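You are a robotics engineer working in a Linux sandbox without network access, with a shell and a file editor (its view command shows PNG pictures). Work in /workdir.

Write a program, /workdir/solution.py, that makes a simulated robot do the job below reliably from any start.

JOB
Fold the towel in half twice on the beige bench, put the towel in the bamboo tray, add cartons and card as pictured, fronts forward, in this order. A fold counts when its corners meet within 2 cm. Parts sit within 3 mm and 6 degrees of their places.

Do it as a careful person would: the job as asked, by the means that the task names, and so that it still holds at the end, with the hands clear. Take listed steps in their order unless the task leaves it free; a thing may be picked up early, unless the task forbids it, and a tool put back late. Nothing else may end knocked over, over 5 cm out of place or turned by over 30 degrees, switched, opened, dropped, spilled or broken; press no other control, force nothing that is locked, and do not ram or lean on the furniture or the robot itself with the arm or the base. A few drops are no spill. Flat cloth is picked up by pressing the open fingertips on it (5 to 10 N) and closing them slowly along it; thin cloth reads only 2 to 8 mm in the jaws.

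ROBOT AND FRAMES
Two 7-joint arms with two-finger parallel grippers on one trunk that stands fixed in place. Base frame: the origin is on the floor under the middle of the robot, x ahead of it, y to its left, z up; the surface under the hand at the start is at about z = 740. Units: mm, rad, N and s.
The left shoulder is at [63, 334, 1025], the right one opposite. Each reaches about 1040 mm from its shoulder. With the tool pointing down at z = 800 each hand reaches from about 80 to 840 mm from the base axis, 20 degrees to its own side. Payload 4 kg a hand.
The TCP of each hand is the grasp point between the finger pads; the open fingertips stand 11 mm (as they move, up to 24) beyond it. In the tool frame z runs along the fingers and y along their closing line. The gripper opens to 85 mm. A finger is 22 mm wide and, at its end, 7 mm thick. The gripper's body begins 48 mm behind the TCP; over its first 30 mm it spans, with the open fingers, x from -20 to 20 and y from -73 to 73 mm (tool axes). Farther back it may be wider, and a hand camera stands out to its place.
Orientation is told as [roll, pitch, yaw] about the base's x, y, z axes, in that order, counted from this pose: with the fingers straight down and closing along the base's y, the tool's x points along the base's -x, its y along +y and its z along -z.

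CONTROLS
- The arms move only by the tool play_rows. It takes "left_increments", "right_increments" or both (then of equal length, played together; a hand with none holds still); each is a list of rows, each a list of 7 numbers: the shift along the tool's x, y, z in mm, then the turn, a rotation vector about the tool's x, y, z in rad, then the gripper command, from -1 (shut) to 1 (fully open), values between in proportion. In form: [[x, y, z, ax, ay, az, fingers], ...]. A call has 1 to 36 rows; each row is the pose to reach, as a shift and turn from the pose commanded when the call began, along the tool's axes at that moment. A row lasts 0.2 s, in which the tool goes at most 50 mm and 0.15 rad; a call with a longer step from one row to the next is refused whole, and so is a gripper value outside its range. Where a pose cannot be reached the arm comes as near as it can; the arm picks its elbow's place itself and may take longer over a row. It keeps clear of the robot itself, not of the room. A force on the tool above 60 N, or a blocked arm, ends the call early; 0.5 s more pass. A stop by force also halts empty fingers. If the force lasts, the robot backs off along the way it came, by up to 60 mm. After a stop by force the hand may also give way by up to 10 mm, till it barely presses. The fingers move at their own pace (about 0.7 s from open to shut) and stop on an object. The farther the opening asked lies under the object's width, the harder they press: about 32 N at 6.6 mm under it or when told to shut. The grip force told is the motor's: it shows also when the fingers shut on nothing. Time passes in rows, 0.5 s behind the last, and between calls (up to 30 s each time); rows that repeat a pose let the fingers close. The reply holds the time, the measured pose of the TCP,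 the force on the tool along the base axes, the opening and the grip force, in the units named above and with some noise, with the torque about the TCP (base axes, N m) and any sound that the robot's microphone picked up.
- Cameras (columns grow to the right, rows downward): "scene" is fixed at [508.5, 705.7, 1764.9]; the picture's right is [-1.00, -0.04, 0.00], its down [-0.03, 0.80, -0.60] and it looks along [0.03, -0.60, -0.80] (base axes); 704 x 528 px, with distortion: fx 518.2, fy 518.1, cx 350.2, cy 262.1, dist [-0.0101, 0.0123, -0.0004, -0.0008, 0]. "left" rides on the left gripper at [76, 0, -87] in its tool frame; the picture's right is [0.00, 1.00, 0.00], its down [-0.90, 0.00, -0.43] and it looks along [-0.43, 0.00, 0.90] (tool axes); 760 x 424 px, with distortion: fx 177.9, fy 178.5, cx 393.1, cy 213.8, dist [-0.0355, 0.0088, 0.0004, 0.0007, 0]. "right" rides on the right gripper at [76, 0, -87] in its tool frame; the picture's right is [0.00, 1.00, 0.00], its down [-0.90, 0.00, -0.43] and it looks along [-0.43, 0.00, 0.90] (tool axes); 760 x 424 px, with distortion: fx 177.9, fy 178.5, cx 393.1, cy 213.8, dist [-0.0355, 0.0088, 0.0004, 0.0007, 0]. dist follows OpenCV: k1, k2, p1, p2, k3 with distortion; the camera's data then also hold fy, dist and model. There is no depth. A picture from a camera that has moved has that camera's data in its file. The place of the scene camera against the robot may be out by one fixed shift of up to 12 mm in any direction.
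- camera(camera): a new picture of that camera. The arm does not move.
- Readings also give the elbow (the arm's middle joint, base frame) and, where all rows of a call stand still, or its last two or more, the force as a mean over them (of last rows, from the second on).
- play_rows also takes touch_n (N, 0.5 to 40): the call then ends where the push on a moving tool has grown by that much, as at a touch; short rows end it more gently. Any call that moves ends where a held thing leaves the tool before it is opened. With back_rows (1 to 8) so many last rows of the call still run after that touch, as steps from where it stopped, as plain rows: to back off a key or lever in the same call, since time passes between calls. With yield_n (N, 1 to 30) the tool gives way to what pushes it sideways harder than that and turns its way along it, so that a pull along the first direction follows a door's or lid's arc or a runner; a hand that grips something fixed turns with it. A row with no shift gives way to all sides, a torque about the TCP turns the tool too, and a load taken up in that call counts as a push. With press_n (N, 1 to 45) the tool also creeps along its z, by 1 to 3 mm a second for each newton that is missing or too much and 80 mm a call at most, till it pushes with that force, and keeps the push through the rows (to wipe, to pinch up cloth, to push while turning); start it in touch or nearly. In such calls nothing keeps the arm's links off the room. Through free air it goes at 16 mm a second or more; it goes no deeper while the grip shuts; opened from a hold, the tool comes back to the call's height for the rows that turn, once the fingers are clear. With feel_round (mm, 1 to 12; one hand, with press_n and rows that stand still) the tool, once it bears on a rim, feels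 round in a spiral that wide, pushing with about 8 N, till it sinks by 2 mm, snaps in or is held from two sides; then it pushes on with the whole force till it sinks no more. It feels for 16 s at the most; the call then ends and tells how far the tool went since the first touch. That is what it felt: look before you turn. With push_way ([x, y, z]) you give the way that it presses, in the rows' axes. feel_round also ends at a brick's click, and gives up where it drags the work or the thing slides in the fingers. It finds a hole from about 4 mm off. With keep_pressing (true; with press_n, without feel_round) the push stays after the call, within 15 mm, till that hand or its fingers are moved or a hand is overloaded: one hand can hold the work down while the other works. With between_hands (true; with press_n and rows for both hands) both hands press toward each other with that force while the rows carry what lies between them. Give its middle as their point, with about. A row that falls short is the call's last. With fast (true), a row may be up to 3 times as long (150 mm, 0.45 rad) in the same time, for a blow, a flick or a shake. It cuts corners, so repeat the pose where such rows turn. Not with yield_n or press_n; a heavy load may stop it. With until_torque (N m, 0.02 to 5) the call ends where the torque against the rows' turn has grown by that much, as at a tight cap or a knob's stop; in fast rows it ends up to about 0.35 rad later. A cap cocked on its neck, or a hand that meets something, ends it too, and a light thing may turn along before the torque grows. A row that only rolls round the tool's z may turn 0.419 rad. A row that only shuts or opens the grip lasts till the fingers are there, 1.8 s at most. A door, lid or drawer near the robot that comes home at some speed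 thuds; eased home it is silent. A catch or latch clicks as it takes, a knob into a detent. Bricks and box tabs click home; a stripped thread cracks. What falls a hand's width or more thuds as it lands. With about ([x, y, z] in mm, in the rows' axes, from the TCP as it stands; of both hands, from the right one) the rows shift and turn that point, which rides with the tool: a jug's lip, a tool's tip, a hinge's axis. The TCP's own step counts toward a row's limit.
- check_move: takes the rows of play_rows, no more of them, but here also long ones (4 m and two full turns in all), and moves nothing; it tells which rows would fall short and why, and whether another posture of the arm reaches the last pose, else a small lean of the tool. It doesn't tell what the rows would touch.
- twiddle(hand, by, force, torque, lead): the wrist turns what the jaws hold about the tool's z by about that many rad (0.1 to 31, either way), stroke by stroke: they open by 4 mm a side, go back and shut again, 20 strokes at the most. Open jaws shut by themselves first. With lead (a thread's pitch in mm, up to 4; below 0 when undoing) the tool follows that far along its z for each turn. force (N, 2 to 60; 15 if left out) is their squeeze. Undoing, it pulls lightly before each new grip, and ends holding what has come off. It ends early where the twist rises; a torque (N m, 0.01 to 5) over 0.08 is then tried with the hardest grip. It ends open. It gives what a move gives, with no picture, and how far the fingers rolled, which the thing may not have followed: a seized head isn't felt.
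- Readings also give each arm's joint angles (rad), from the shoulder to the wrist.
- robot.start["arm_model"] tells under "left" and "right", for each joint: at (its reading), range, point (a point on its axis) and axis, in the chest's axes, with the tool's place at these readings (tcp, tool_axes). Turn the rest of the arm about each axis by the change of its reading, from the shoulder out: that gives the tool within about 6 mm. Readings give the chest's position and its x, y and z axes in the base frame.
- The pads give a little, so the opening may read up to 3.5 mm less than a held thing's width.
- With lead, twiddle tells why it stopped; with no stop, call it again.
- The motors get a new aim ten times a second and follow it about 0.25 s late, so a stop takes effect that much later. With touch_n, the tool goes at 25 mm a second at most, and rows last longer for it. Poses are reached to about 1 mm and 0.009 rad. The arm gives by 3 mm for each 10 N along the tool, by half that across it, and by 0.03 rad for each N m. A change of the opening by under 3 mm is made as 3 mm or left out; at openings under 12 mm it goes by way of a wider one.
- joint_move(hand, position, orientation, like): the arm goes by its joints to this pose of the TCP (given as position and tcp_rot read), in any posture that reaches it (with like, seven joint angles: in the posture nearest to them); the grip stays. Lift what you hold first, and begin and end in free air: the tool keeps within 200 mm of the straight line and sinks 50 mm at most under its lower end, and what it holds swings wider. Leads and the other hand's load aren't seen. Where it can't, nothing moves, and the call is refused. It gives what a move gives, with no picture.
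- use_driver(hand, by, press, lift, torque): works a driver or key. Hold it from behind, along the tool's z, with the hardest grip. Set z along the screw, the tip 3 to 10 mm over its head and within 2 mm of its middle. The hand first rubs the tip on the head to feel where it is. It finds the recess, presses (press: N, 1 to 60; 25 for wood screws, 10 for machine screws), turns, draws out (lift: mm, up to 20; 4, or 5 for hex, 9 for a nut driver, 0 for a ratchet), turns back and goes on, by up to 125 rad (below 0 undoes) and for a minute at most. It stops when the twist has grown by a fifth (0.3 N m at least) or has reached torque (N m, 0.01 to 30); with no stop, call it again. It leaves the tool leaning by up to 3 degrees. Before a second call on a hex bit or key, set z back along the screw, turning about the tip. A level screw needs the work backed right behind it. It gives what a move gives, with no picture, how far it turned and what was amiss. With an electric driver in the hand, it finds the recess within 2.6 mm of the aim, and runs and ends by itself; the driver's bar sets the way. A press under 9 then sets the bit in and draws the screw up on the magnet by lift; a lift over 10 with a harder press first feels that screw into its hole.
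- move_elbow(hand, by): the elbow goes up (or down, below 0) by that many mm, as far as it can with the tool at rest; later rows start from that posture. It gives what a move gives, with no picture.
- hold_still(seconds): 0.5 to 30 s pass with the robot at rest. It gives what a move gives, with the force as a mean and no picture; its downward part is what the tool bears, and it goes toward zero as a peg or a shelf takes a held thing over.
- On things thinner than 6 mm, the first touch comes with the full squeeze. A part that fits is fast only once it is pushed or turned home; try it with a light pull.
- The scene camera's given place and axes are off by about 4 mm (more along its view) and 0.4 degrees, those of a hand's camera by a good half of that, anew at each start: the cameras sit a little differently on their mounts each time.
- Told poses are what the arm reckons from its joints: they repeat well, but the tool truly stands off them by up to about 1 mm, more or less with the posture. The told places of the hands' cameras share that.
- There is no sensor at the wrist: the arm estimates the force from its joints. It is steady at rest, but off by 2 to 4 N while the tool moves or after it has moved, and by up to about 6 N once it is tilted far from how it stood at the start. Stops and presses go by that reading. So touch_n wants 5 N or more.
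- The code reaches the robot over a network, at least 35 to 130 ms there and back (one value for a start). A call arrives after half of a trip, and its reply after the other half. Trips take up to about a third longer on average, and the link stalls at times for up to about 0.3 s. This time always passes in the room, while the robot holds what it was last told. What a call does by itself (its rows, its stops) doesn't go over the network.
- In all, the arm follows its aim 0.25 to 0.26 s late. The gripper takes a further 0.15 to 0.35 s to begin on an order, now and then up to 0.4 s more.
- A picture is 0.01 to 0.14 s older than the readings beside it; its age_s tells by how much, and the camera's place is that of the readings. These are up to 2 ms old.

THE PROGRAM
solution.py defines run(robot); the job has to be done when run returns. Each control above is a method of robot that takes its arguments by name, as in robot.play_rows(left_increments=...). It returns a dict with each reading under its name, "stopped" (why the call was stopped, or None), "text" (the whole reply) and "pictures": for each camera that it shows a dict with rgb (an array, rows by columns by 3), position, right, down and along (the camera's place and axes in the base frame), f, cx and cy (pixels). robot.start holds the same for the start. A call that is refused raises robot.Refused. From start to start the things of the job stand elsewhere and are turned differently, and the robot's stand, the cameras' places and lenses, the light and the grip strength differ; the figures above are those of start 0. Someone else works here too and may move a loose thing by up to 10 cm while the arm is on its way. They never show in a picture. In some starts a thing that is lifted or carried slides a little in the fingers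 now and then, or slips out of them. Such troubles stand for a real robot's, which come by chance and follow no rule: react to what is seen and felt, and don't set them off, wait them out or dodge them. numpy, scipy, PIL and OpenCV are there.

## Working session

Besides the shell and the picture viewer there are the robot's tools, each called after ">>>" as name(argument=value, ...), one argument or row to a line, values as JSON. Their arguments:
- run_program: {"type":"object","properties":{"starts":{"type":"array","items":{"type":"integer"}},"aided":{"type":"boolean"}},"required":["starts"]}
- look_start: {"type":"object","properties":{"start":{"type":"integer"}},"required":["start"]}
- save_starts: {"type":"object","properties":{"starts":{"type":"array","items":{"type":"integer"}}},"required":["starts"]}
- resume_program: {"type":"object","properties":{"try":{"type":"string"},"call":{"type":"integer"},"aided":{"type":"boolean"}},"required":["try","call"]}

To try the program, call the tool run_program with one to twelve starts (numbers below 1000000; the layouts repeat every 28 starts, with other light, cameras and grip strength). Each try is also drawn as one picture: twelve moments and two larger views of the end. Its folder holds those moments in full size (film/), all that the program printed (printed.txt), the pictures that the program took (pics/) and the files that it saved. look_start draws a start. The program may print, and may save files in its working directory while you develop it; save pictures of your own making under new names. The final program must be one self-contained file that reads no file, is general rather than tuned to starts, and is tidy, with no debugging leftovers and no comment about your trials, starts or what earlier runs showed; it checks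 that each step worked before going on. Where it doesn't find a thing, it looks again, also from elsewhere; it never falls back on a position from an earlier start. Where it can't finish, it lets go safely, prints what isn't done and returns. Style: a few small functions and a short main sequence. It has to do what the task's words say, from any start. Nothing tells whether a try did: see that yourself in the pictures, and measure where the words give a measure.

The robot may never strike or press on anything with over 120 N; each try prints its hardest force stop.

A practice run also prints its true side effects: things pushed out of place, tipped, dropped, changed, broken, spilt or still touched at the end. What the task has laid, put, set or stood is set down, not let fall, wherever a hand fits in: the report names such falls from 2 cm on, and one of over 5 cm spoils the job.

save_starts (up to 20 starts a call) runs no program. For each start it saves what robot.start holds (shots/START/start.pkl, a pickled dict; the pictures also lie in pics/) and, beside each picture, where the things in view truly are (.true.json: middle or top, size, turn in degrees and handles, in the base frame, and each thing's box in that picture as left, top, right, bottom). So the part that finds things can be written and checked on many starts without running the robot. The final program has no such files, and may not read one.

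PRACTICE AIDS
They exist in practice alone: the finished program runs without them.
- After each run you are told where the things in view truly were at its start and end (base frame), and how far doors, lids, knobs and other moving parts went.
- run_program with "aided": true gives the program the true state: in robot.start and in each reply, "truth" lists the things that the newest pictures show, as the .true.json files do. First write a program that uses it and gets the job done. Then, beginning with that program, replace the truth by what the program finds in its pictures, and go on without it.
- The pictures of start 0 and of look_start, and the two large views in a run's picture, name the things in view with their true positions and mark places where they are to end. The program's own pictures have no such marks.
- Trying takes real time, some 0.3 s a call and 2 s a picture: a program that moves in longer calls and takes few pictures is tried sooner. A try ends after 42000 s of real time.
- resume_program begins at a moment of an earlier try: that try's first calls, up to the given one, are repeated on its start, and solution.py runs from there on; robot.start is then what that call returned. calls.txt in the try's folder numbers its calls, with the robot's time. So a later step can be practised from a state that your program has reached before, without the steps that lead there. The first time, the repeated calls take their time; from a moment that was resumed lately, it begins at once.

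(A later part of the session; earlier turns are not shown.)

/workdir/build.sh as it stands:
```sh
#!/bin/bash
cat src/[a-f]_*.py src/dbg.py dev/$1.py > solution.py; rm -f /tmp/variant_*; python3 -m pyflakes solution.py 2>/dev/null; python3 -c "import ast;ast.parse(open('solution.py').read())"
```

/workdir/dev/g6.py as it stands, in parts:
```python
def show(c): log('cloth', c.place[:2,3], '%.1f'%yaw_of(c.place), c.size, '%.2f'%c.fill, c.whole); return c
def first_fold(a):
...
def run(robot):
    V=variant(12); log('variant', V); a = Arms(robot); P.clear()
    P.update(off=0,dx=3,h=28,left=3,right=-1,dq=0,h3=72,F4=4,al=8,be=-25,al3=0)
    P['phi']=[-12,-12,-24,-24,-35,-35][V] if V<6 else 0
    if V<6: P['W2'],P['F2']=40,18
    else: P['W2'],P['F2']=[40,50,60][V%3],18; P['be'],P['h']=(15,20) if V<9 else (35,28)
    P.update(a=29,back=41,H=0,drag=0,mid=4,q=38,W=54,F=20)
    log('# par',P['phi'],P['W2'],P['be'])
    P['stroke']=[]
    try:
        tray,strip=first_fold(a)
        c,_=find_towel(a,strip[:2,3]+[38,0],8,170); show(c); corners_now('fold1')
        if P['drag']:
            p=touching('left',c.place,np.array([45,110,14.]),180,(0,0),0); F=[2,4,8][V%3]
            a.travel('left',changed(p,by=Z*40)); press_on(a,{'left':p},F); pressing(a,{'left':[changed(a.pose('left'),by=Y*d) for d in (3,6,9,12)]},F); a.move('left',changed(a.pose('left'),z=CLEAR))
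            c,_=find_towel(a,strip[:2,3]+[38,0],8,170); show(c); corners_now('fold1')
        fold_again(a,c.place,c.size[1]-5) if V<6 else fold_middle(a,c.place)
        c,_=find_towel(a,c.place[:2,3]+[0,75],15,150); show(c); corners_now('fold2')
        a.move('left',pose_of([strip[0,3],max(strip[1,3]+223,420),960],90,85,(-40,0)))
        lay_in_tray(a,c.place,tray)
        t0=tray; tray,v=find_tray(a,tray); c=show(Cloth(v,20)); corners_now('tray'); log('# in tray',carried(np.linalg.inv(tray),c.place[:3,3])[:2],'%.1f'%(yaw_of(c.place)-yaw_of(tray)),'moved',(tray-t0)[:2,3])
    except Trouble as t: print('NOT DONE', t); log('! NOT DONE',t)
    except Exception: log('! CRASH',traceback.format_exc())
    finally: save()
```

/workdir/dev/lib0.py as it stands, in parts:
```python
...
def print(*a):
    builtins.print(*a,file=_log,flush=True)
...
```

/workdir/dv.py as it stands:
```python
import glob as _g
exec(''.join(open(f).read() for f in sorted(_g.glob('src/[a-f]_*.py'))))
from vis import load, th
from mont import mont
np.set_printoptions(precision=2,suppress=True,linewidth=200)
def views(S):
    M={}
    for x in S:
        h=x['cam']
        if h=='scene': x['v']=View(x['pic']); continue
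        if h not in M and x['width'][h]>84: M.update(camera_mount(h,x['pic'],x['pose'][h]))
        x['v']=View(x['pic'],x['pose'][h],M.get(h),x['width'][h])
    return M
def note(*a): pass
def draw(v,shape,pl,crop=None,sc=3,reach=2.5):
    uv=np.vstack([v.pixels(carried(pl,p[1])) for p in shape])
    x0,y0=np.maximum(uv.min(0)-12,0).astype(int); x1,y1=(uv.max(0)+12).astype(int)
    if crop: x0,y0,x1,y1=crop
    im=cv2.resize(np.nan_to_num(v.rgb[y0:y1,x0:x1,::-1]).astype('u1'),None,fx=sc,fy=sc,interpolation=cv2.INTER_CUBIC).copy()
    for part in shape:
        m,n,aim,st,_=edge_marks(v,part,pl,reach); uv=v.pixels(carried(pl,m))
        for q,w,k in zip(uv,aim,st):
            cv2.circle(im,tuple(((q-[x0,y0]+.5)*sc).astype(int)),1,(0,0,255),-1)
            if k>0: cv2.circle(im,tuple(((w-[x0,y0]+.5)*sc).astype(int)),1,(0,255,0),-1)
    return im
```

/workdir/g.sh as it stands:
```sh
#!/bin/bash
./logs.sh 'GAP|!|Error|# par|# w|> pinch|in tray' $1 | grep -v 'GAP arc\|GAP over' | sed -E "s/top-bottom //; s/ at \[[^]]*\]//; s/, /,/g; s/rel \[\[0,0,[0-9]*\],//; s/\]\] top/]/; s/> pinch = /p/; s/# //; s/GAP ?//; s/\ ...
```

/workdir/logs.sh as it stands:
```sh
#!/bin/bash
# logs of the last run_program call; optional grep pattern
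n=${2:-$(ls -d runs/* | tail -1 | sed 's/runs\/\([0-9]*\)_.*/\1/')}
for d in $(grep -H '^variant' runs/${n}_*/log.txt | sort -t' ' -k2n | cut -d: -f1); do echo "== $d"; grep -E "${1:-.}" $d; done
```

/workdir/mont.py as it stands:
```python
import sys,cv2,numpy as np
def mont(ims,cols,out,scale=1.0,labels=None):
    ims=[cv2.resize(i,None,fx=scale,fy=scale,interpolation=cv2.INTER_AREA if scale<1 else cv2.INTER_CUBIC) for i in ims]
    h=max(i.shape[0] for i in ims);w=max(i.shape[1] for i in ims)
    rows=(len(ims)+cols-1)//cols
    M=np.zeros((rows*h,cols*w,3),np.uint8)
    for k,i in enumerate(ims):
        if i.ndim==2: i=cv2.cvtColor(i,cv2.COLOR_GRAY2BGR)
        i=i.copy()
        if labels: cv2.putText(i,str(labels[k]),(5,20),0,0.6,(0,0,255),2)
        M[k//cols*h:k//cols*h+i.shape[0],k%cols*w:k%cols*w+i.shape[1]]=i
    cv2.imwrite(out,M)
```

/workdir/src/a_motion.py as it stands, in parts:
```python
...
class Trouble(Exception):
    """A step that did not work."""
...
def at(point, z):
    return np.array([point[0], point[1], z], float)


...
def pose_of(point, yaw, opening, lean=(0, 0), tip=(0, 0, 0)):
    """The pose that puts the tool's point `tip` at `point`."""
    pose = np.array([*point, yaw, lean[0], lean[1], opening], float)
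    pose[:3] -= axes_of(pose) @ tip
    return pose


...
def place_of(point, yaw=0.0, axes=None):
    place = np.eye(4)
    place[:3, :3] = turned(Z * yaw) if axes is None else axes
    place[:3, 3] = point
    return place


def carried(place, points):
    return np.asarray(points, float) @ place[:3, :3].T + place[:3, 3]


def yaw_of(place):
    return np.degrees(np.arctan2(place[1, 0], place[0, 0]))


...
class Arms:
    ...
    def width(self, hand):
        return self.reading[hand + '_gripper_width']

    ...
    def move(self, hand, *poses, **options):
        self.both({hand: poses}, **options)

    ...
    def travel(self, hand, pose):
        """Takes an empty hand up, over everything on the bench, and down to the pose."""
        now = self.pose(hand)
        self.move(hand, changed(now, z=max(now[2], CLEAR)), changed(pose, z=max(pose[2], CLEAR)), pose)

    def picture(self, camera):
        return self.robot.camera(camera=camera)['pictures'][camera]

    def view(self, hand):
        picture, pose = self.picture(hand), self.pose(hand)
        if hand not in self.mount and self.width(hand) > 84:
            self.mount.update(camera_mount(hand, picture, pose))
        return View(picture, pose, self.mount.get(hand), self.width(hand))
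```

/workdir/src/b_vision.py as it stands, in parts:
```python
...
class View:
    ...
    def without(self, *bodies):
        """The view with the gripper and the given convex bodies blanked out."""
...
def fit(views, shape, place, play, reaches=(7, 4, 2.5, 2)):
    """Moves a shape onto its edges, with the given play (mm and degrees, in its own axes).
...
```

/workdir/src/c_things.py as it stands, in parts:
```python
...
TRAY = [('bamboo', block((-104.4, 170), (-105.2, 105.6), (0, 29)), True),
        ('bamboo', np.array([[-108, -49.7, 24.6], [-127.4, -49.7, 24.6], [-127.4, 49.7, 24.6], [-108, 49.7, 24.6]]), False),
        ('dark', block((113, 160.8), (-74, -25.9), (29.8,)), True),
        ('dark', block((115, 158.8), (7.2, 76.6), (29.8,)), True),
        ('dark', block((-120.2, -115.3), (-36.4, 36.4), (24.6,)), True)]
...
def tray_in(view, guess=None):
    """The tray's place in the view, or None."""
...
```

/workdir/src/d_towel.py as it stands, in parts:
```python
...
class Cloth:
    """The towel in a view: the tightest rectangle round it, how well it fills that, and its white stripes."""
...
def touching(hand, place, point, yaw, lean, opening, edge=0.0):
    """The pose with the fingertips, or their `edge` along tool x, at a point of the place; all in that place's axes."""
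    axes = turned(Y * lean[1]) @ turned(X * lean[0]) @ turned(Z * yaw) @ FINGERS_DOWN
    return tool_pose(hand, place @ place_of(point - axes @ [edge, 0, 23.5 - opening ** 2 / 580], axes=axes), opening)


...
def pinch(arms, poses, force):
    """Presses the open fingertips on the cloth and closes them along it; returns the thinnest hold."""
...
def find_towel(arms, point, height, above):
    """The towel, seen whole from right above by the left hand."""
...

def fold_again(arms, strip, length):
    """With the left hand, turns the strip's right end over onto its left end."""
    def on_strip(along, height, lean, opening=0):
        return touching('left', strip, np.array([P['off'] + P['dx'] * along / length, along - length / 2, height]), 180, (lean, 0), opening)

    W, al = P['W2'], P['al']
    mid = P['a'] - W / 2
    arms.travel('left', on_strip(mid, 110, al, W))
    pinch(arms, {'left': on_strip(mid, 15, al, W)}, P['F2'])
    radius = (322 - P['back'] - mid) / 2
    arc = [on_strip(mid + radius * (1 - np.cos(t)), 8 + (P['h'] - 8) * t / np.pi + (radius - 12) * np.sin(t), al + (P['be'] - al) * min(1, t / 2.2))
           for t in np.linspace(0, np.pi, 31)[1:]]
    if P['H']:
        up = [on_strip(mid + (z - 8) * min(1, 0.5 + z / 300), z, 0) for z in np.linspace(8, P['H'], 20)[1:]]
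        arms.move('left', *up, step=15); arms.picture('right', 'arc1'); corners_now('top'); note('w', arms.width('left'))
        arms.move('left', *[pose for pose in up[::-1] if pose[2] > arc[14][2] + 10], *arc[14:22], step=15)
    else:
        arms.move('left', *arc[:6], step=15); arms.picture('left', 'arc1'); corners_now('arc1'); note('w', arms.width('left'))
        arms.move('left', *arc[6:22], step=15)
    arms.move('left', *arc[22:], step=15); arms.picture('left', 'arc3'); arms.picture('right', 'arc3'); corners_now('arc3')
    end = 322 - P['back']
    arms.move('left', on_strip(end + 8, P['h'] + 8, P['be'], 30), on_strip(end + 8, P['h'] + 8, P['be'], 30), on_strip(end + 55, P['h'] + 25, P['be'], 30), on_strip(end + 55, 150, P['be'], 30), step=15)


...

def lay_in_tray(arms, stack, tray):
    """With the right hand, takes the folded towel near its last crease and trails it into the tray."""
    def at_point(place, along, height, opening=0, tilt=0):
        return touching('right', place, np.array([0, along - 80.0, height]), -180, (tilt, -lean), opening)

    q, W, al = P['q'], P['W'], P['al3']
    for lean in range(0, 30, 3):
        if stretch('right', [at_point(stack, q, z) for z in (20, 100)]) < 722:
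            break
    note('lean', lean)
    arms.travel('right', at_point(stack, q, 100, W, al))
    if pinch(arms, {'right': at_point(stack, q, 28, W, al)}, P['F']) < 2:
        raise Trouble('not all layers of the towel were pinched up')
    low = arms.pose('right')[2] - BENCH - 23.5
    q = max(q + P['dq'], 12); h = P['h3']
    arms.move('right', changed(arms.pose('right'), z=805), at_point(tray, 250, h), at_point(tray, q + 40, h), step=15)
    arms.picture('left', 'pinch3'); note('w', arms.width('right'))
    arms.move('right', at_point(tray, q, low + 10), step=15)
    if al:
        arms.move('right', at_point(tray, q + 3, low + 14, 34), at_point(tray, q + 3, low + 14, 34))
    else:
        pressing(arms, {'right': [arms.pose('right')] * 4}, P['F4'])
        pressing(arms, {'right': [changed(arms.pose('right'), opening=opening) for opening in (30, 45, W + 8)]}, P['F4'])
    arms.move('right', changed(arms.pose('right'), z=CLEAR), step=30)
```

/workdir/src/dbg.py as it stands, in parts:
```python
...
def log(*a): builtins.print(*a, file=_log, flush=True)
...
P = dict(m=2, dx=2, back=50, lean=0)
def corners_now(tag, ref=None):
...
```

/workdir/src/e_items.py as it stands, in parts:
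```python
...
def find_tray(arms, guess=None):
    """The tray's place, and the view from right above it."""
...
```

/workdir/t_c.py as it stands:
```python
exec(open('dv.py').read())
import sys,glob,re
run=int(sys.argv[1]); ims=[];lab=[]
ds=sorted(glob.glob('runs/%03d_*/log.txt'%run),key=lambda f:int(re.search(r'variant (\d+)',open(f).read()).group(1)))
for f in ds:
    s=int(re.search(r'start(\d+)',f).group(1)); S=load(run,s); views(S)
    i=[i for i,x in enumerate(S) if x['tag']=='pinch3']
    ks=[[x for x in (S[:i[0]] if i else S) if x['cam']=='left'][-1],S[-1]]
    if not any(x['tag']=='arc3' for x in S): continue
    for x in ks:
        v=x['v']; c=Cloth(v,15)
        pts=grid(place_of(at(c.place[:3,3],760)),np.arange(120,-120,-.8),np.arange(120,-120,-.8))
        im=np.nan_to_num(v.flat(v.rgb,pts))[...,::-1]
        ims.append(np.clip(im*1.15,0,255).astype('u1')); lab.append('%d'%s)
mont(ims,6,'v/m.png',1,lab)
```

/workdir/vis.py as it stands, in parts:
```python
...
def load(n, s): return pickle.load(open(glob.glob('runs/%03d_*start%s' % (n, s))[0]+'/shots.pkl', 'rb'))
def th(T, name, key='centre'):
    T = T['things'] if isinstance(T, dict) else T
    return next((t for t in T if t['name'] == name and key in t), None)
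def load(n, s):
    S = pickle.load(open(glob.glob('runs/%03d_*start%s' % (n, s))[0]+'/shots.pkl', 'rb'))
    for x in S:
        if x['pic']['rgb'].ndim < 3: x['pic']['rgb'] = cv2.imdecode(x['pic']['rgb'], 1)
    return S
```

```bash
cd /workdir; python3 - <<'E'
s=open('src/d_towel.py').read()
a=s.index('def fold_again('); b=s.index('def lay_in_tray(')
s=s[:a]+'''def far_left_corner(view, guess):
    """The place of the strip's far left corner, from the two edges that meet there."""
    edges = [('teal', np.array([[-100, 0, 8], [-8, 0, 8], [0, -8, 8], [0, -90, 8]]), False)]
    corner, share = fit([view.without()], edges, guess, (15, 15, 0.1, 0, 0, 3), (24, 12, 6, 4, 3))
    note('corner', corner[:2, 3], '%.1f %.2f' % (yaw_of(corner), share))
    if share < 0.5:
        raise Trouble('the corner of the towel was not seen')
    return corner


def fold_again(arms, strip, view):
    """With the left hand, turns the strip's right end over onto its left end."""
    def on_strip(corner, along, height, lean, opening=0, ahead=0):
        return touching('left', corner, np.array([P['off'] + ahead, along, height]), 180, (lean, 0), opening)

    def arc(corner, turns):
        start, end = -strip.size[1] + P['a'] - W / 2, -P['back']
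        return [on_strip(corner, start + (end - start) * (1 - np.cos(t)) / 2, 8 + (P['h'] - 8) * t / np.pi + 124 * np.sin(t),
                         al + (P['be'] - al) * min(1, t / 2.2), ahead=P['dx'] * t / np.pi) for t in turns]

    W, al = P['W2'], P['al']
    corner = strip.place @ place_of(at(strip.size / 2, 0))
    corner = place_of(far_left_corner(view, corner)[:3, 3], yaw_of(corner))
    mid = -strip.size[1] + P['a'] - W / 2
    arms.travel('left', on_strip(corner, mid, 110, al, W))
    pinch(arms, {'left': on_strip(corner, mid, 15, al, W)}, P['F2'])
    turns = np.linspace(0, np.pi, 31)
    arms.move('left', *arc(corner, turns[1:16]), step=15)
    corner = far_left_corner(arms.view('left'), corner @ place_of(-Y * 18)); corners_now('arc1'); note('w', arms.width('left'))
    arms.move('left', *arc(corner, turns[16:]), step=15); arms.picture('left', 'arc3'); arms.picture('right', 'arc3'); corners_now('arc3')
    end = -P['back']
    arms.move('left', *[on_strip(corner, end + along, P['h'] + up, P['be'], 30, P['dx']) for along, up in ((8, 8), (8, 8), (55, 25), (55, 120))], step=15)


'''+s[b:]
s=s.replace('''def lay_in_tray(arms, stack, tray):''','''def lay_in_tray(arms, cloth, tray):''').replace("np.array([0, along - 80.0, height])","np.array([0, along - cloth.size[1] / 2 + 4, height])").replace("    q, W, al = P['q'], P['W'], P['al3']","    q, W, al, stack = P['q'], P['W'], P['al3'], cloth.place")
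open('src/d_towel.py','w').write(s)
g=open('dev/g6.py').read()
a=g.index("    P['phi']="); b=g.index("    except Trouble")
g=g[:a]+'''    P.update(a=29,W2=40,F2=18,back=39,off=-82,dx=5,stroke=[])
    P['phi']=[-20,-24,-28][V%3]
    P['q'],P['W'],P['al3'],P['F']=[(42,60,0,18),(45,66,0,18),(15,60,20,14)][V//4]
    log('# par',P['phi'],P['q'],P['W'])
    try:
        tray,strip=first_fold(a)
        c,v=find_towel(a,strip[:2,3]+[38,0],8,170); show(c); corners_now('fold1')
        fold_again(a,c,v)
        c,_=find_towel(a,c.place[:2,3]+[0,65],15,150); show(c); corners_now('fold2')
        a.move('left',pose_of([strip[0,3],max(strip[1,3]+223,420),960],90,85,(-40,0)))
        lay_in_tray(a,c,tray)
        t0=tray; tray,v=find_tray(a,tray); c=show(Cloth(v,20)); corners_now('tray'); log('# in tray',carried(np.linalg.inv(tray),c.place[:3,3])[:2],'%.1f'%(yaw_of(c.place)-yaw_of(tray)),'moved',(tray-t0)[:2,3])
'''+g[b:]
open('dev/g7.py','w').write(g)
E
./build.sh g7; cat > t_g.py <<'E'
exec(open('dv.py').read())
import sys,glob,re
np.set_printoptions(precision=1,suppress=True,linewidth=200)
def O(x):
    T=x['truth']; T=T.get('things',[]) if isinstance(T,dict) else (T or [])
    t=[t for t in T if t['name']=='towel' and 'own_corners' in t]
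    return np.array(t[0]['own_corners'],float) if t else None
def note(*a): print(*a,end=' ')
ims=[]
for s in (10,6,3,7,8):
    S=load(25,s); views(S)
    i=[i for i,x in enumerate(S) if x['tag']=='arc1'][0]
    b=S[i-1]; c=Cloth(b['v'],8); g=c.place@place_of(at(c.size/2,0))
    k=far_left_corner(b['v'],g); print(O(b)[3], c.size, '%.1f'%yaw_of(g))
    k=far_left_corner(S[i]['v'],k@place_of(-Y*18)); print(O(S[i])[3])
E
python3 t_g.py
```

```text
corner [524.  385.9] 0.3 0.97 [522. 384. 748.] [168.4 323.8] -0.8
corner [524.4 367.7] -1.0 0.89 [523. 362. 748.]
corner [571.3 330. ] 0.0 1.00 [572. 329. 748.] [166.8 322.5] -1.1
corner [573.5 314.3] -1.7 0.89 [574. 308. 748.]
corner [523.2 337.1] 0.3 0.89 [521. 334. 748.] [164.8 326.8] -0.6
corner [525.1 317.3] -1.8 0.91 [525. 310. 748.]
corner [523.2 337.9] 1.5 0.95 [521. 335. 748.] [166.  326.5] 0.0
corner [523.4 319.2] 0.4 0.77 [524. 311. 748.]
corner [571.5 337.6] 2.6 0.95 [570. 336. 747.] [167.9 325.3] 0.6
corner [575.6 324.5] 0.7 0.93 [573. 319. 747.]
```

```bash
cd /workdir; sed -i 's/\[\[-100, 0, 8\], \[-8, 0, 8\], \[0, -8, 8\], \[0, -90, 8\]\]/[[-100, 0, 10], [-8, 0, 10], [0, -8, 10], [0, -90, 10]]/' src/d_towel.py; sed -i 's/back=39/back=45/' dev/g7.py; python3 t_g.py | tail -4; ./build.sh g7
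```

```text
corner [522.7 337.2] 1.5 0.95 [521. 335. 748.] [166.  326.5] 0.0
corner [523.4 316.2] 0.5 0.77 [524. 311. 748.]
corner [571.  337.1] 2.6 0.97 [570. 336. 747.] [167.9 325.3] 0.6
corner [575.6 321.5] 0.7 0.91 [573. 319. 747.]
```

>>> run_program(
  starts=[1,2,3,4,13,15,16,17,18,19,20,21],
  aided=true,
)

```text
start 1: the program ran to its end; ended at 116 s after 48 calls; force stops 0; side effects: none; picture: runs/026_start1/film.png
truly, at the start (base frame, mm): towel middle [524.0, 121.0, 743.0], its own corners [[333.0, 235.0, 745.0], [408.0, -69.0, 743.0], [716.0, 8.0, 743.0], [640.0, 312.0, 743.0]], 100% lying open; beige bench top [715.0, -30.0, 740.0], turned -90.0 degrees; bamboo tray top [473.0, -252.0, 745.0], turned -90.0 degrees; price card middle [403.0, -424.0, 776.0], turned 172.0 degrees; small cream carton middle [722.0, -379.0, 785.0], turned 31.0 degrees; large wash carton middle [497.0, -431.0, 807.0], turned 138.0 degrees; price card rest middle [403.0, -424.0, 751.0], turned 172.0 degrees; header card middle [715.0, -689.0, 841.0], turned 0.0 degrees; bamboo tray middle [494.0, -252.0, 755.0], turned -90.0 degrees; lane divider middle [715.0, -730.0, 798.0], turned 0.0 degrees; card rest middle [715.0, -710.0, 755.0], turned 0.0 degrees; new bud box middle [630.0, -835.0, 778.0], turned -86.0 degrees
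truly, at the end (base frame, mm): towel middle [472.0, -263.0, 757.0], its own corners [[544.0, -199.0, 748.0], [554.0, -190.0, 770.0], [553.0, -188.0, 759.0], [546.0, -183.0, 752.0]], 26% lying open; beige bench top [715.0, -30.0, 740.0], turned -90.0 degrees; bamboo tray top [473.0, -252.0, 745.0], turned -90.0 degrees; price card middle [403.0, -424.0, 776.0], turned 172.0 degrees; small cream carton middle [722.0, -379.0, 785.0], turned 31.0 degrees; large wash carton middle [497.0, -431.0, 807.0], turned 138.0 degrees; bamboo tray middle [494.0, -252.0, 755.0], turned -90.0 degrees; price card rest middle [403.0, -424.0, 751.0], turned 172.0 degrees

start 2: the program ran to its end; ended at 128 s after 56 calls; force stops 0; side effects: none; picture: runs/026_start2/film.png
truly, at the start (base frame, mm): towel middle [651.0, 139.0, 743.0], its own corners [[453.0, 239.0, 745.0], [549.0, -59.0, 743.0], [851.0, 40.0, 743.0], [753.0, 337.0, 743.0]], 100% lying open; beige bench top [815.0, -30.0, 740.0], turned -90.0 degrees; bamboo tray top [573.0, -252.0, 745.0], turned -90.0 degrees; price card middle [493.0, -417.0, 776.0], turned -179.0 degrees; small cream carton middle [596.0, -431.0, 785.0], turned 150.0 degrees; large wash carton middle [499.0, -487.0, 807.0], turned -133.0 degrees; price card rest middle [493.0, -418.0, 751.0], turned -179.0 degrees; header card middle [815.0, -689.0, 841.0], turned 0.0 degrees; bamboo tray middle [594.0, -252.0, 755.0], turned -90.0 degrees; card rest middle [815.0, -710.0, 755.0], turned 0.0 degrees; new bud box middle [730.0, -835.0, 778.0], turned -86.0 degrees
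truly, at the end (base frame, mm): towel middle [574.0, -255.0, 758.0], its own corners [[651.0, -194.0, 748.0], [648.0, -180.0, 770.0], [652.0, -180.0, 759.0], [656.0, -179.0, 752.0]], 26% lying open; beige bench top [815.0, -30.0, 740.0], turned -90.0 degrees; bamboo tray top [573.0, -252.0, 745.0], turned -90.0 degrees; price card middle [493.0, -417.0, 776.0], turned -179.0 degrees; small cream carton middle [596.0, -431.0, 785.0], turned 150.0 degrees; large wash carton middle [499.0, -487.0, 807.0], turned -133.0 degrees; bamboo tray middle [594.0, -252.0, 755.0], turned -90.0 degrees; price card rest middle [493.0, -418.0, 751.0], turned -179.0 degrees

start 3: the program ran to its end; ended at 114 s after 48 calls; force stops 0; side effects: none; picture: runs/026_start3/film.png
truly, at the start (base frame, mm): towel middle [526.0, 126.0, 743.0], its own corners [[338.0, 245.0, 745.0], [405.0, -61.0, 743.0], [715.0, 9.0, 743.0], [647.0, 314.0, 743.0]], 100% lying open; beige bench top [715.0, -30.0, 740.0], turned -90.0 degrees; bamboo tray top [473.0, -252.0, 745.0], turned -90.0 degrees; price card middle [388.0, -424.0, 776.0], turned 162.0 degrees; small cream carton middle [663.0, -411.0, 785.0], turned 87.0 degrees; large wash carton middle [511.0, -423.0, 807.0], turned 144.0 degrees; price card rest middle [388.0, -424.0, 751.0], turned 162.0 degrees; bamboo tray middle [494.0, -252.0, 755.0], turned -90.0 degrees; header card middle [715.0, -689.0, 841.0], turned 0.0 degrees
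truly, at the end (base frame, mm): towel middle [472.0, -258.0, 757.0], its own corners [[545.0, -193.0, 748.0], [548.0, -185.0, 768.0], [548.0, -175.0, 758.0], [548.0, -183.0, 753.0]], 26% lying open; beige bench top [715.0, -30.0, 740.0], turned -90.0 degrees; bamboo tray top [473.0, -252.0, 745.0], turned -90.0 degrees; price card middle [388.0, -424.0, 776.0], turned 162.0 degrees; small cream carton middle [663.0, -411.0, 785.0], turned 87.0 degrees; large wash carton middle [511.0, -423.0, 807.0], turned 144.0 degrees; bamboo tray middle [494.0, -252.0, 755.0], turned -90.0 degrees; price card rest middle [388.0, -424.0, 751.0], turned 162.0 degrees

start 4: the program ran to its end; ended at 108 s after 47 calls; force stops 0; side effects: none; picture: runs/026_start4/film.png
truly, at the start (base frame, mm): towel middle [578.0, 143.0, 743.0], its own corners [[384.0, 252.0, 745.0], [468.0, -51.0, 743.0], [772.0, 36.0, 747.0], [688.0, 337.0, 743.0]], 100% lying open; beige bench top [715.0, 20.0, 740.0], turned -90.0 degrees; bamboo tray top [473.0, -202.0, 745.0], turned -90.0 degrees; price card middle [404.0, -374.0, 776.0], turned -147.0 degrees; small cream carton middle [732.0, -422.0, 785.0], turned -94.0 degrees; large wash carton middle [579.0, -371.0, 807.0], turned -95.0 degrees; new bud box middle [630.0, -785.0, 778.0], turned -86.0 degrees; bamboo tray middle [494.0, -202.0, 755.0], turned -90.0 degrees; header card middle [715.0, -639.0, 841.0], turned 0.0 degrees; price card rest middle [404.0, -374.0, 751.0], turned -147.0 degrees
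truly, at the end (base frame, mm): towel middle [475.0, -206.0, 757.0], its own corners [[549.0, -129.0, 748.0], [555.0, -142.0, 769.0], [557.0, -138.0, 759.0], [552.0, -129.0, 753.0]], 26% lying open; beige bench top [715.0, 20.0, 740.0], turned -90.0 degrees; bamboo tray top [473.0, -202.0, 745.0], turned -90.0 degrees; price card middle [404.0, -374.0, 776.0], turned -147.0 degrees; small cream carton middle [732.0, -422.0, 785.0], turned -94.0 degrees; large wash carton middle [579.0, -371.0, 807.0], turned -95.0 degrees; bamboo tray middle [494.0, -202.0, 755.0], turned -90.0 degrees; price card rest middle [404.0, -374.0, 751.0], turned -147.0 degrees; leaflet middle [900.0, -143.0, 873.0], turned -74.0 degrees

start 13: the program ran to its end; ended at 99 s after 48 calls; force stops 0; side effects: none; picture: runs/026_start13/film.png
truly, at the start (base frame, mm): towel middle [494.0, 181.0, 743.0], its own corners [[353.0, 353.0, 745.0], [321.0, 41.0, 743.0], [638.0, 10.0, 743.0], [668.0, 322.0, 743.0]], 100% lying open; beige bench top [665.0, 70.0, 740.0], turned -90.0 degrees; bamboo tray top [423.0, -152.0, 745.0], turned -90.0 degrees; price card middle [344.0, -312.0, 776.0], turned -177.0 degrees; small cream carton middle [633.0, -309.0, 785.0], turned -91.0 degrees; large wash carton middle [457.0, -330.0, 807.0], turned 172.0 degrees; price card rest middle [344.0, -312.0, 751.0], turned -177.0 degrees; bamboo tray middle [444.0, -152.0, 755.0], turned -90.0 degrees; header card middle [665.0, -589.0, 841.0], turned 0.0 degrees; leaflet middle [884.0, -123.0, 873.0], turned -95.0 degrees
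truly, at the end (base frame, mm): towel middle [422.0, -154.0, 758.0], its own corners [[479.0, -78.0, 748.0], [496.0, -76.0, 767.0], [491.0, -67.0, 757.0], [484.0, -69.0, 752.0]], 26% lying open; beige bench top [665.0, 70.0, 740.0], turned -90.0 degrees; bamboo tray top [423.0, -152.0, 745.0], turned -90.0 degrees; price card middle [344.0, -312.0, 776.0], turned -177.0 degrees; small cream carton middle [633.0, -309.0, 785.0], turned -91.0 degrees; large wash carton middle [457.0, -330.0, 807.0], turned 172.0 degrees; bamboo tray middle [444.0, -152.0, 755.0], turned -90.0 degrees; price card rest middle [344.0, -312.0, 751.0], turned -177.0 degrees

start 15: the program ran to its end; ended at 110 s after 51 calls; force stops 0; side effects: none; picture: runs/026_start15/film.png
truly, at the start (base frame, mm): towel middle [677.0, 185.0, 743.0], its own corners [[532.0, 354.0, 745.0], [508.0, 41.0, 743.0], [825.0, 18.0, 743.0], [847.0, 330.0, 743.0]], 100% lying open; beige bench top [865.0, 20.0, 740.0], turned -90.0 degrees; bamboo tray top [623.0, -202.0, 745.0], turned -90.0 degrees; price card middle [544.0, -380.0, 776.0], turned -177.0 degrees; small cream carton middle [765.0, -378.0, 785.0], turned -124.0 degrees; large wash carton middle [665.0, -380.0, 807.0], turned -45.0 degrees; bamboo tray middle [644.0, -202.0, 755.0], turned -90.0 degrees
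truly, at the end (base frame, mm): towel middle [624.0, -192.0, 758.0], its own corners [[692.0, -113.0, 748.0], [701.0, -127.0, 766.0], [700.0, -113.0, 759.0], [696.0, -111.0, 753.0]], 26% lying open; beige bench top [865.0, 20.0, 740.0], turned -90.0 degrees; bamboo tray top [623.0, -202.0, 745.0], turned -90.0 degrees; price card middle [544.0, -380.0, 776.0], turned -177.0 degrees; small cream carton middle [765.0, -378.0, 785.0], turned -124.0 degrees; large wash carton middle [665.0, -380.0, 807.0], turned -45.0 degrees; bamboo tray middle [644.0, -202.0, 755.0], turned -90.0 degrees; price card rest middle [544.0, -380.0, 751.0], turned -177.0 degrees; leaflet middle [1059.0, -142.0, 873.0], turned -108.0 degrees

start 16: the program ran to its end; ended at 97 s after 49 calls; force stops 0; side effects: none; picture: runs/026_start16/film.png
truly, at the start (base frame, mm): towel middle [487.0, 307.0, 743.0], its own corners [[293.0, 415.0, 745.0], [377.0, 113.0, 743.0], [683.0, 200.0, 743.0], [597.0, 501.0, 743.0]], 100% lying open; beige bench top [665.0, 120.0, 740.0], turned -90.0 degrees; bamboo tray top [423.0, -102.0, 745.0], turned -90.0 degrees; price card middle [314.0, -299.0, 776.0], turned 179.0 degrees; small cream carton middle [660.0, -177.0, 785.0], turned -142.0 degrees; large wash carton middle [526.0, -267.0, 807.0], turned 1.0 degrees; bamboo tray middle [444.0, -102.0, 755.0], turned -90.0 degrees; price card rest middle [314.0, -299.0, 751.0], turned 179.0 degrees; header card middle [665.0, -539.0, 841.0], turned 0.0 degrees
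truly, at the end (base frame, mm): towel middle [418.0, -98.0, 758.0], its own corners [[483.0, -18.0, 748.0], [491.0, -28.0, 769.0], [490.0, -14.0, 759.0], [491.0, -16.0, 753.0]], 26% lying open; beige bench top [665.0, 120.0, 740.0], turned -90.0 degrees; bamboo tray top [423.0, -102.0, 745.0], turned -90.0 degrees; price card middle [314.0, -299.0, 776.0], turned 179.0 degrees; small cream carton middle [660.0, -177.0, 785.0], turned -142.0 degrees; large wash carton middle [526.0, -267.0, 807.0], turned 1.0 degrees; bamboo tray middle [444.0, -102.0, 755.0], turned -90.0 degrees; price card rest middle [314.0, -299.0, 751.0], turned 179.0 degrees

start 17: the program ran to its end; ended at 109 s after 45 calls; force stops 0; side effects: none; picture: runs/026_start17/film.png
truly, at the start (base frame, mm): towel middle [606.0, 210.0, 743.0], its own corners [[485.0, 396.0, 745.0], [419.0, 89.0, 743.0], [730.0, 25.0, 743.0], [794.0, 331.0, 743.0]], 100% lying open; beige bench top [765.0, 70.0, 740.0], turned -90.0 degrees; bamboo tray top [523.0, -152.0, 745.0], turned -90.0 degrees; price card middle [428.0, -338.0, 776.0], turned 175.0 degrees; small cream carton middle [555.0, -330.0, 785.0], turned 86.0 degrees; large wash carton middle [639.0, -322.0, 807.0], turned 101.0 degrees; price card rest middle [428.0, -338.0, 751.0], turned 175.0 degrees; bamboo tray middle [544.0, -152.0, 755.0], turned -90.0 degrees
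truly, at the end (base frame, mm): towel middle [518.0, -153.0, 757.0], its own corners [[584.0, -71.0, 748.0], [587.0, -81.0, 767.0], [585.0, -68.0, 759.0], [585.0, -64.0, 753.0]], 26% lying open; beige bench top [765.0, 70.0, 740.0], turned -90.0 degrees; bamboo tray top [523.0, -152.0, 745.0], turned -90.0 degrees; price card middle [428.0, -338.0, 776.0], turned 175.0 degrees; small cream carton middle [555.0, -330.0, 785.0], turned 86.0 degrees; large wash carton middle [639.0, -322.0, 807.0], turned 101.0 degrees; bamboo tray middle [544.0, -152.0, 755.0], turned -90.0 degrees; price card rest middle [428.0, -338.0, 751.0], turned 175.0 degrees; leaflet middle [926.0, -24.0, 873.0], turned -75.0 degrees

start 18: the program ran to its end; ended at 99 s after 46 calls; force stops 0; side effects: none; picture: runs/026_start18/film.png
truly, at the start (base frame, mm): towel middle [516.0, 166.0, 743.0], its own corners [[350.0, 314.0, 745.0], [367.0, 0.0, 743.0], [684.0, 20.0, 743.0], [666.0, 332.0, 743.0]], 100% lying open; beige bench top [715.0, 70.0, 740.0], turned -90.0 degrees; bamboo tray top [473.0, -152.0, 745.0], turned -90.0 degrees; price card middle [388.0, -304.0, 776.0], turned -175.0 degrees; small cream carton middle [583.0, -331.0, 785.0], turned 16.0 degrees; large wash carton middle [489.0, -342.0, 807.0], turned 11.0 degrees; bamboo tray middle [494.0, -152.0, 755.0], turned -90.0 degrees; price card rest middle [388.0, -304.0, 751.0], turned -175.0 degrees; header card middle [715.0, -589.0, 841.0], turned 0.0 degrees; leaflet middle [869.0, -140.0, 873.0], turned -104.0 degrees; card rest middle [715.0, -610.0, 755.0], turned 0.0 degrees
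truly, at the end (base frame, mm): towel middle [472.0, -147.0, 758.0], its own corners [[543.0, -74.0, 748.0], [550.0, -81.0, 767.0], [550.0, -69.0, 759.0], [548.0, -69.0, 753.0]], 25% lying open; beige bench top [715.0, 70.0, 740.0], turned -90.0 degrees; bamboo tray top [473.0, -152.0, 745.0], turned -90.0 degrees; price card middle [388.0, -304.0, 776.0], turned -175.0 degrees; small cream carton middle [583.0, -331.0, 785.0], turned 16.0 degrees; large wash carton middle [489.0, -342.0, 807.0], turned 11.0 degrees; bamboo tray middle [493.0, -152.0, 755.0], turned -90.0 degrees; price card rest middle [388.0, -304.0, 751.0], turned -175.0 degrees; leaflet middle [869.0, -140.0, 873.0], turned -104.0 degrees

start 19: the program ran to its end; ended at 127 s after 52 calls; force stops 0; side effects: none; picture: runs/026_start19/film.png
truly, at the start (base frame, mm): towel middle [540.0, 141.0, 743.0], its own corners [[372.0, 287.0, 745.0], [393.0, -26.0, 743.0], [710.0, -3.0, 743.0], [688.0, 309.0, 743.0]], 100% lying open; beige bench top [715.0, -30.0, 740.0], turned -90.0 degrees; bamboo tray top [473.0, -252.0, 745.0], turned -90.0 degrees; price card middle [424.0, -411.0, 776.0], turned 173.0 degrees; small cream carton middle [551.0, -434.0, 785.0], turned -160.0 degrees; large wash carton middle [384.0, -480.0, 807.0], turned 98.0 degrees; price card rest middle [424.0, -411.0, 751.0], turned 173.0 degrees; bamboo tray middle [494.0, -252.0, 755.0], turned -90.0 degrees; header card middle [715.0, -689.0, 841.0], turned 0.0 degrees
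truly, at the end (base frame, mm): towel middle [475.0, -250.0, 757.0], its own corners [[540.0, -184.0, 748.0], [555.0, -172.0, 767.0], [547.0, -168.0, 758.0], [538.0, -162.0, 750.0]], 27% lying open; beige bench top [715.0, -30.0, 740.0], turned -90.0 degrees; bamboo tray top [473.0, -252.0, 745.0], turned -90.0 degrees; price card middle [424.0, -411.0, 776.0], turned 173.0 degrees; small cream carton middle [551.0, -434.0, 785.0], turned -160.0 degrees; large wash carton middle [384.0, -480.0, 807.0], turned 98.0 degrees; bamboo tray middle [493.0, -252.0, 755.0], turned -90.0 degrees; price card rest middle [424.0, -411.0, 751.0], turned 173.0 degrees; leaflet middle [892.0, -164.0, 873.0], turned -90.0 degrees

start 20: the program ran to its end; ended at 110 s after 49 calls; force stops 0; side effects: none; picture: runs/026_start20/film.png
truly, at the start (base frame, mm): towel middle [562.0, 146.0, 743.0], its own corners [[411.0, 309.0, 745.0], [398.0, -5.0, 743.0], [716.0, -15.0, 743.0], [726.0, 297.0, 743.0]], 100% lying open; beige bench top [765.0, 20.0, 740.0], turned -90.0 degrees; bamboo tray top [523.0, -202.0, 745.0], turned -90.0 degrees; price card middle [511.0, -384.0, 776.0], turned 176.0 degrees; small cream carton middle [737.0, -341.0, 785.0], turned -87.0 degrees; large wash carton middle [633.0, -369.0, 807.0], turned 56.0 degrees; price card rest middle [511.0, -384.0, 751.0], turned 176.0 degrees; bamboo tray middle [544.0, -202.0, 755.0], turned -90.0 degrees
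truly, at the end (base frame, mm): towel middle [521.0, -201.0, 758.0], its own corners [[588.0, -121.0, 748.0], [595.0, -130.0, 767.0], [596.0, -119.0, 759.0], [590.0, -116.0, 753.0]], 26% lying open; beige bench top [765.0, 20.0, 740.0], turned -90.0 degrees; bamboo tray top [523.0, -202.0, 745.0], turned -90.0 degrees; price card middle [511.0, -384.0, 776.0], turned 176.0 degrees; small cream carton middle [737.0, -341.0, 785.0], turned -87.0 degrees; large wash carton middle [633.0, -369.0, 807.0], turned 56.0 degrees; bamboo tray middle [544.0, -202.0, 755.0], turned -90.0 degrees; price card rest middle [511.0, -384.0, 751.0], turned 176.0 degrees

start 21: the program ran to its end; ended at 106 s after 47 calls; force stops 0; side effects: none; picture: runs/026_start21/film.png
truly, at the start (base frame, mm): towel middle [448.0, 75.0, 743.0], its own corners [[290.0, 231.0, 745.0], [291.0, -83.0, 743.0], [609.0, -80.0, 743.0], [606.0, 233.0, 743.0]], 100% lying open; beige bench top [665.0, -30.0, 740.0], turned -90.0 degrees; bamboo tray top [423.0, -252.0, 745.0], turned -90.0 degrees; price card middle [313.0, -409.0, 776.0], turned -176.0 degrees; small cream carton middle [763.0, -422.0, 785.0], turned 20.0 degrees; large wash carton middle [449.0, -456.0, 807.0], turned 78.0 degrees; header card middle [665.0, -689.0, 841.0], turned 0.0 degrees; card rest middle [665.0, -710.0, 755.0], turned 0.0 degrees; price card rest middle [313.0, -409.0, 751.0], turned -176.0 degrees; bamboo tray middle [444.0, -252.0, 755.0], turned -90.0 degrees; new bud box middle [580.0, -835.0, 778.0], turned -86.0 degrees; new bud box middle [668.0, -835.0, 778.0], turned 93.0 degrees; new bud box middle [756.0, -835.0, 778.0], turned -96.0 degrees
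truly, at the end (base frame, mm): towel middle [426.0, -250.0, 758.0], its own corners [[496.0, -182.0, 748.0], [509.0, -179.0, 768.0], [502.0, -168.0, 758.0], [497.0, -173.0, 753.0]], 26% lying open; beige bench top [665.0, -30.0, 740.0], turned -90.0 degrees; bamboo tray top [423.0, -252.0, 745.0], turned -90.0 degrees; price card middle [313.0, -409.0, 776.0], turned -176.0 degrees; small cream carton middle [763.0, -422.0, 785.0], turned 20.0 degrees; large wash carton middle [449.0, -456.0, 807.0], turned 78.0 degrees; bamboo tray middle [444.0, -252.0, 755.0], turned -90.0 degrees; price card rest middle [313.0, -409.0, 751.0], turned -176.0 degrees
```

```bash
cd /workdir; ./g.sh; python3 t_c.py 26
```

```text
15 par -20 42 60 p5.50 1 right [5,7,7] left [3,6,5] top 761 p8.40 w 4.8 fold2 14 [5,-9,21],[5,4,14],[3,5,8] 777 p17.60 w 16.3 tray 17 [9,-14,26],[8,0,19],[4,2,13] 780 in tray [1.2 7.1] -0.2 moved [-0.3  0.1] 
20 par -24 42 60 p3.30 1 right [8,10,7] left [4,9,5] top 763 p7.70 w 5.9 fold2 15 [6,-5,21],[6,4,14],[4,10,8] 780 p16.70 w 15.2 tray 15 [7,-9,27],[8,2,19],[2,5,13] 778 in tray [-0.5  1. ] 2.8 moved [-0.8 -0.5] 
2 par -28 42 60 p4.80 1 right [6,12,7] left [5,11,4] top 768 p7.50 w 6.5 fold2 12 [-2,6,26],[0,8,15],[5,11,7] 780 p18.00 w 16.7 tray 16 [-3,14,30],[1,14,19],[5,15,12] 777 in tray [ 1.2 -3.1] 0.2 moved [-0.7 -0.1] 
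16 par -20 42 60 p4.30 1 right [6,6,7] left [6,7,5] top 757 p7.90 w 5 fold2 12 [5,-2,26],[3,10,14],[6,7,8] 773 p18.00 w 16.6 tray 14 [8,-10,29],[7,4,19],[8,2,13] 779 in tray [-5.2  3.2] 3.4 moved [-0.   0.2] 
18 par -24 45 66 p4.50 1 right [5,8,7] left [7,8,4] top 763 p9.00 w 6.4 fold2 16 [11,-7,21],[9,4,14],[7,9,7] 780 p16.30 w 16 tray 12 [7,-7,27],[7,5,19],[5,5,13] 779 in tray [-0.1  2.8] -0.1 moved [ 0.2 -0.3] 
19 par -28 45 66 p4.40 1 right [6,12,7] left [4,11,4] top 756 p6.40 w 4.8 fold2 15 [13,-2,22],[6,4,14],[4,10,8] 770 p17.60 w 16.4 tray 22 [15,12,27],[7,16,18],[-2,22,10] 774 in tray [1.  2.4] 0.2 moved [-4.2 -2. ] 
13 par -20 45 66 p4.40 1 right [7,7,7] left [5,7,5] top 758 p7.30 w 4.7 fold2 14 [13,1,23],[9,11,14],[5,7,8] 774 p17.70 w 16.1 tray 17 [17,2,27],[12,11,17],[5,9,12] 777 in tray [-1.2 -0.9] 4 moved [0.2 0. ] 
21 par -24 45 66 p4.30 1 right [4,9,7] left [4,7,5] top 755 p7.60 w 4.8 fold2 14 [14,2,22],[6,11,14],[4,7,8] 771 p19.60 w 16.3 tray 15 [13,3,28],[6,14,18],[1,9,13] 778 in tray [2.5 3.5] -2 moved [-0.   0.1] 
1 par -28 15 60 p2.00 1 right [7,13,7] left [3,12,4] top 768 p7.20 w 6 fold2 14 [9,1,25],[5,6,14],[2,13,7] 779 p14.40 w 14 tray 16 [10,9,30],[9,11,19],[2,16,12] 771 in tray [ 1.6 -6.5] -2.2 moved [0.1 0.2] 
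3 par -20 15 60 p4.90 1 right [3,8,7] left [3,7,5] top 755 p7.60 w 4.9 fold2 14 [6,7,24],[1,14,14],[3,6,8] 772 p11.10 w 10 tray 18 [3,8,28],[3,18,18],[3,10,13] 778 in tray [-0.9 -2.2] 0.1 moved [ 0.1 -0.2] 
17 par -24 15 60 p4.40 1 right [6,10,7] left [4,9,5] top 760 p8.50 w 6.5 fold2 14 [7,-3,22],[2,7,14],[3,10,8] 778 p10.90 w 9.2 tray 17 [3,-10,27],[1,3,19],[1,7,13] 777 in tray [-3.4 -0. ] 2.4 moved [-0.2 -0.2] 
4 par -28 15 60 p3.20 1 right [7,13,7] left [3,12,4] top 761 p8.50 w 4.3 fold2 12 [7,-1,26],[5,4,14],[4,11,7] 780 p11.20 w 9.5 tray 14 [6,-13,29],[8,-9,19],[3,0,13] 777 in tray [ 1.7 -3.5] -0.5 moved [-0.4  0.1] 
```

View /workdir/v/m.png

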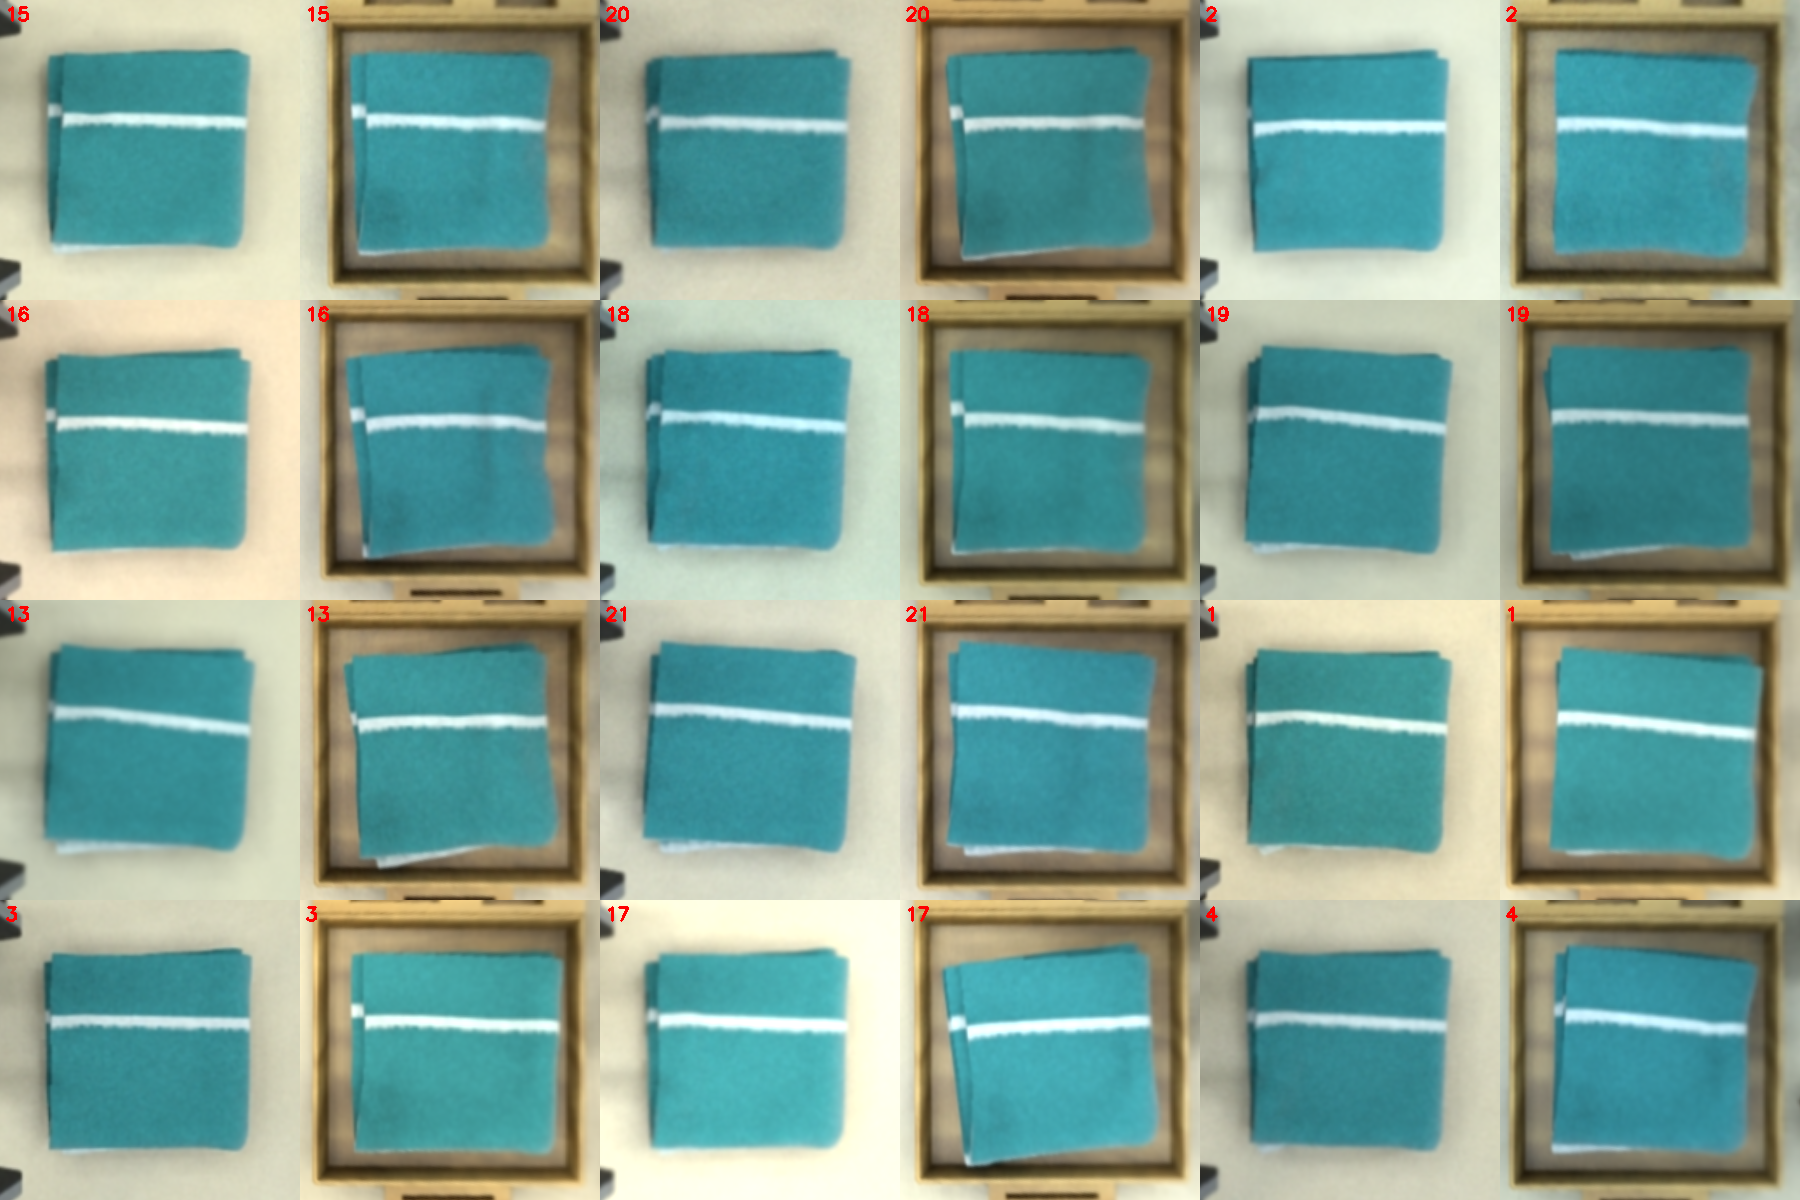

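```bash
cd /workdir; cat > t_h.py <<'E'
exec(open('dv.py').read())
import sys,glob,re
np.set_printoptions(precision=1,suppress=True,linewidth=200)
S=load(26,19); M=views(S); print(M); ims=[]
for i,x in enumerate(S):
    if x['cam']=='right' and 'lookout' in x['tag']:
        t=th(x['truth'],'bamboo tray','top') if 0 else None
        v=x['v'].without(); g=tray_in(v); p,sh=fit([v],TRAY,g,(10,10,.5,0,0,4),(9,6,4,2.5,2))
        print(i,x['pose']['right'],g[:2,3],'%.1f'%yaw_of(g),p[:2,3],'%.2f'%sh); ims.append(draw(v,TRAY,p,sc=2))
mont(ims,3,'v/m.png',1)
E
python3 t_h.py; grep -E 'pic|in tray' runs/026_start19/log.txt | head -30
```

```text
{'left': array([ 76.3,   2.6, -90.6]), 'right': array([ 74.4,  -3.3, -86.6])}
0 [ 480.4 -330.3 1039.9  -90.2   -0.1   -0.2   85. ] [ 478.3 -248.9] -0.2 [ 478.3 -248.9] 0.92
1 [ 497.6 -308.5  970.9  -89.7    0.2    0.    85. ] [ 477.9 -248.9] -0.2 [ 477.9 -248.9] 0.94
13 [ 497.7 -309.6  970.9  -89.9    0.1   -0.2   85. ] [ 473.7 -250.9] -0.2 [ 473.7 -250.9] 0.93
  pic 0 right view:lookout
  pic 1 right view:lookout
  pic 2 left view:find_towel
  pic 3 left view:find_towel
  pic 4 left view:fold_once
  pic 5 right view:fold_once
  pic 6 left view:find_towel
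  pic 7 left view:find_towel
  pic 8 left view:fold_again
  pic 9 left arc3
  pic 10 right arc3
  pic 11 left view:find_towel
  pic 12 left pinch3
  pic 13 right view:lookout
# in tray [1.  2.4] 0.2 moved [-4.2 -2. ]
```

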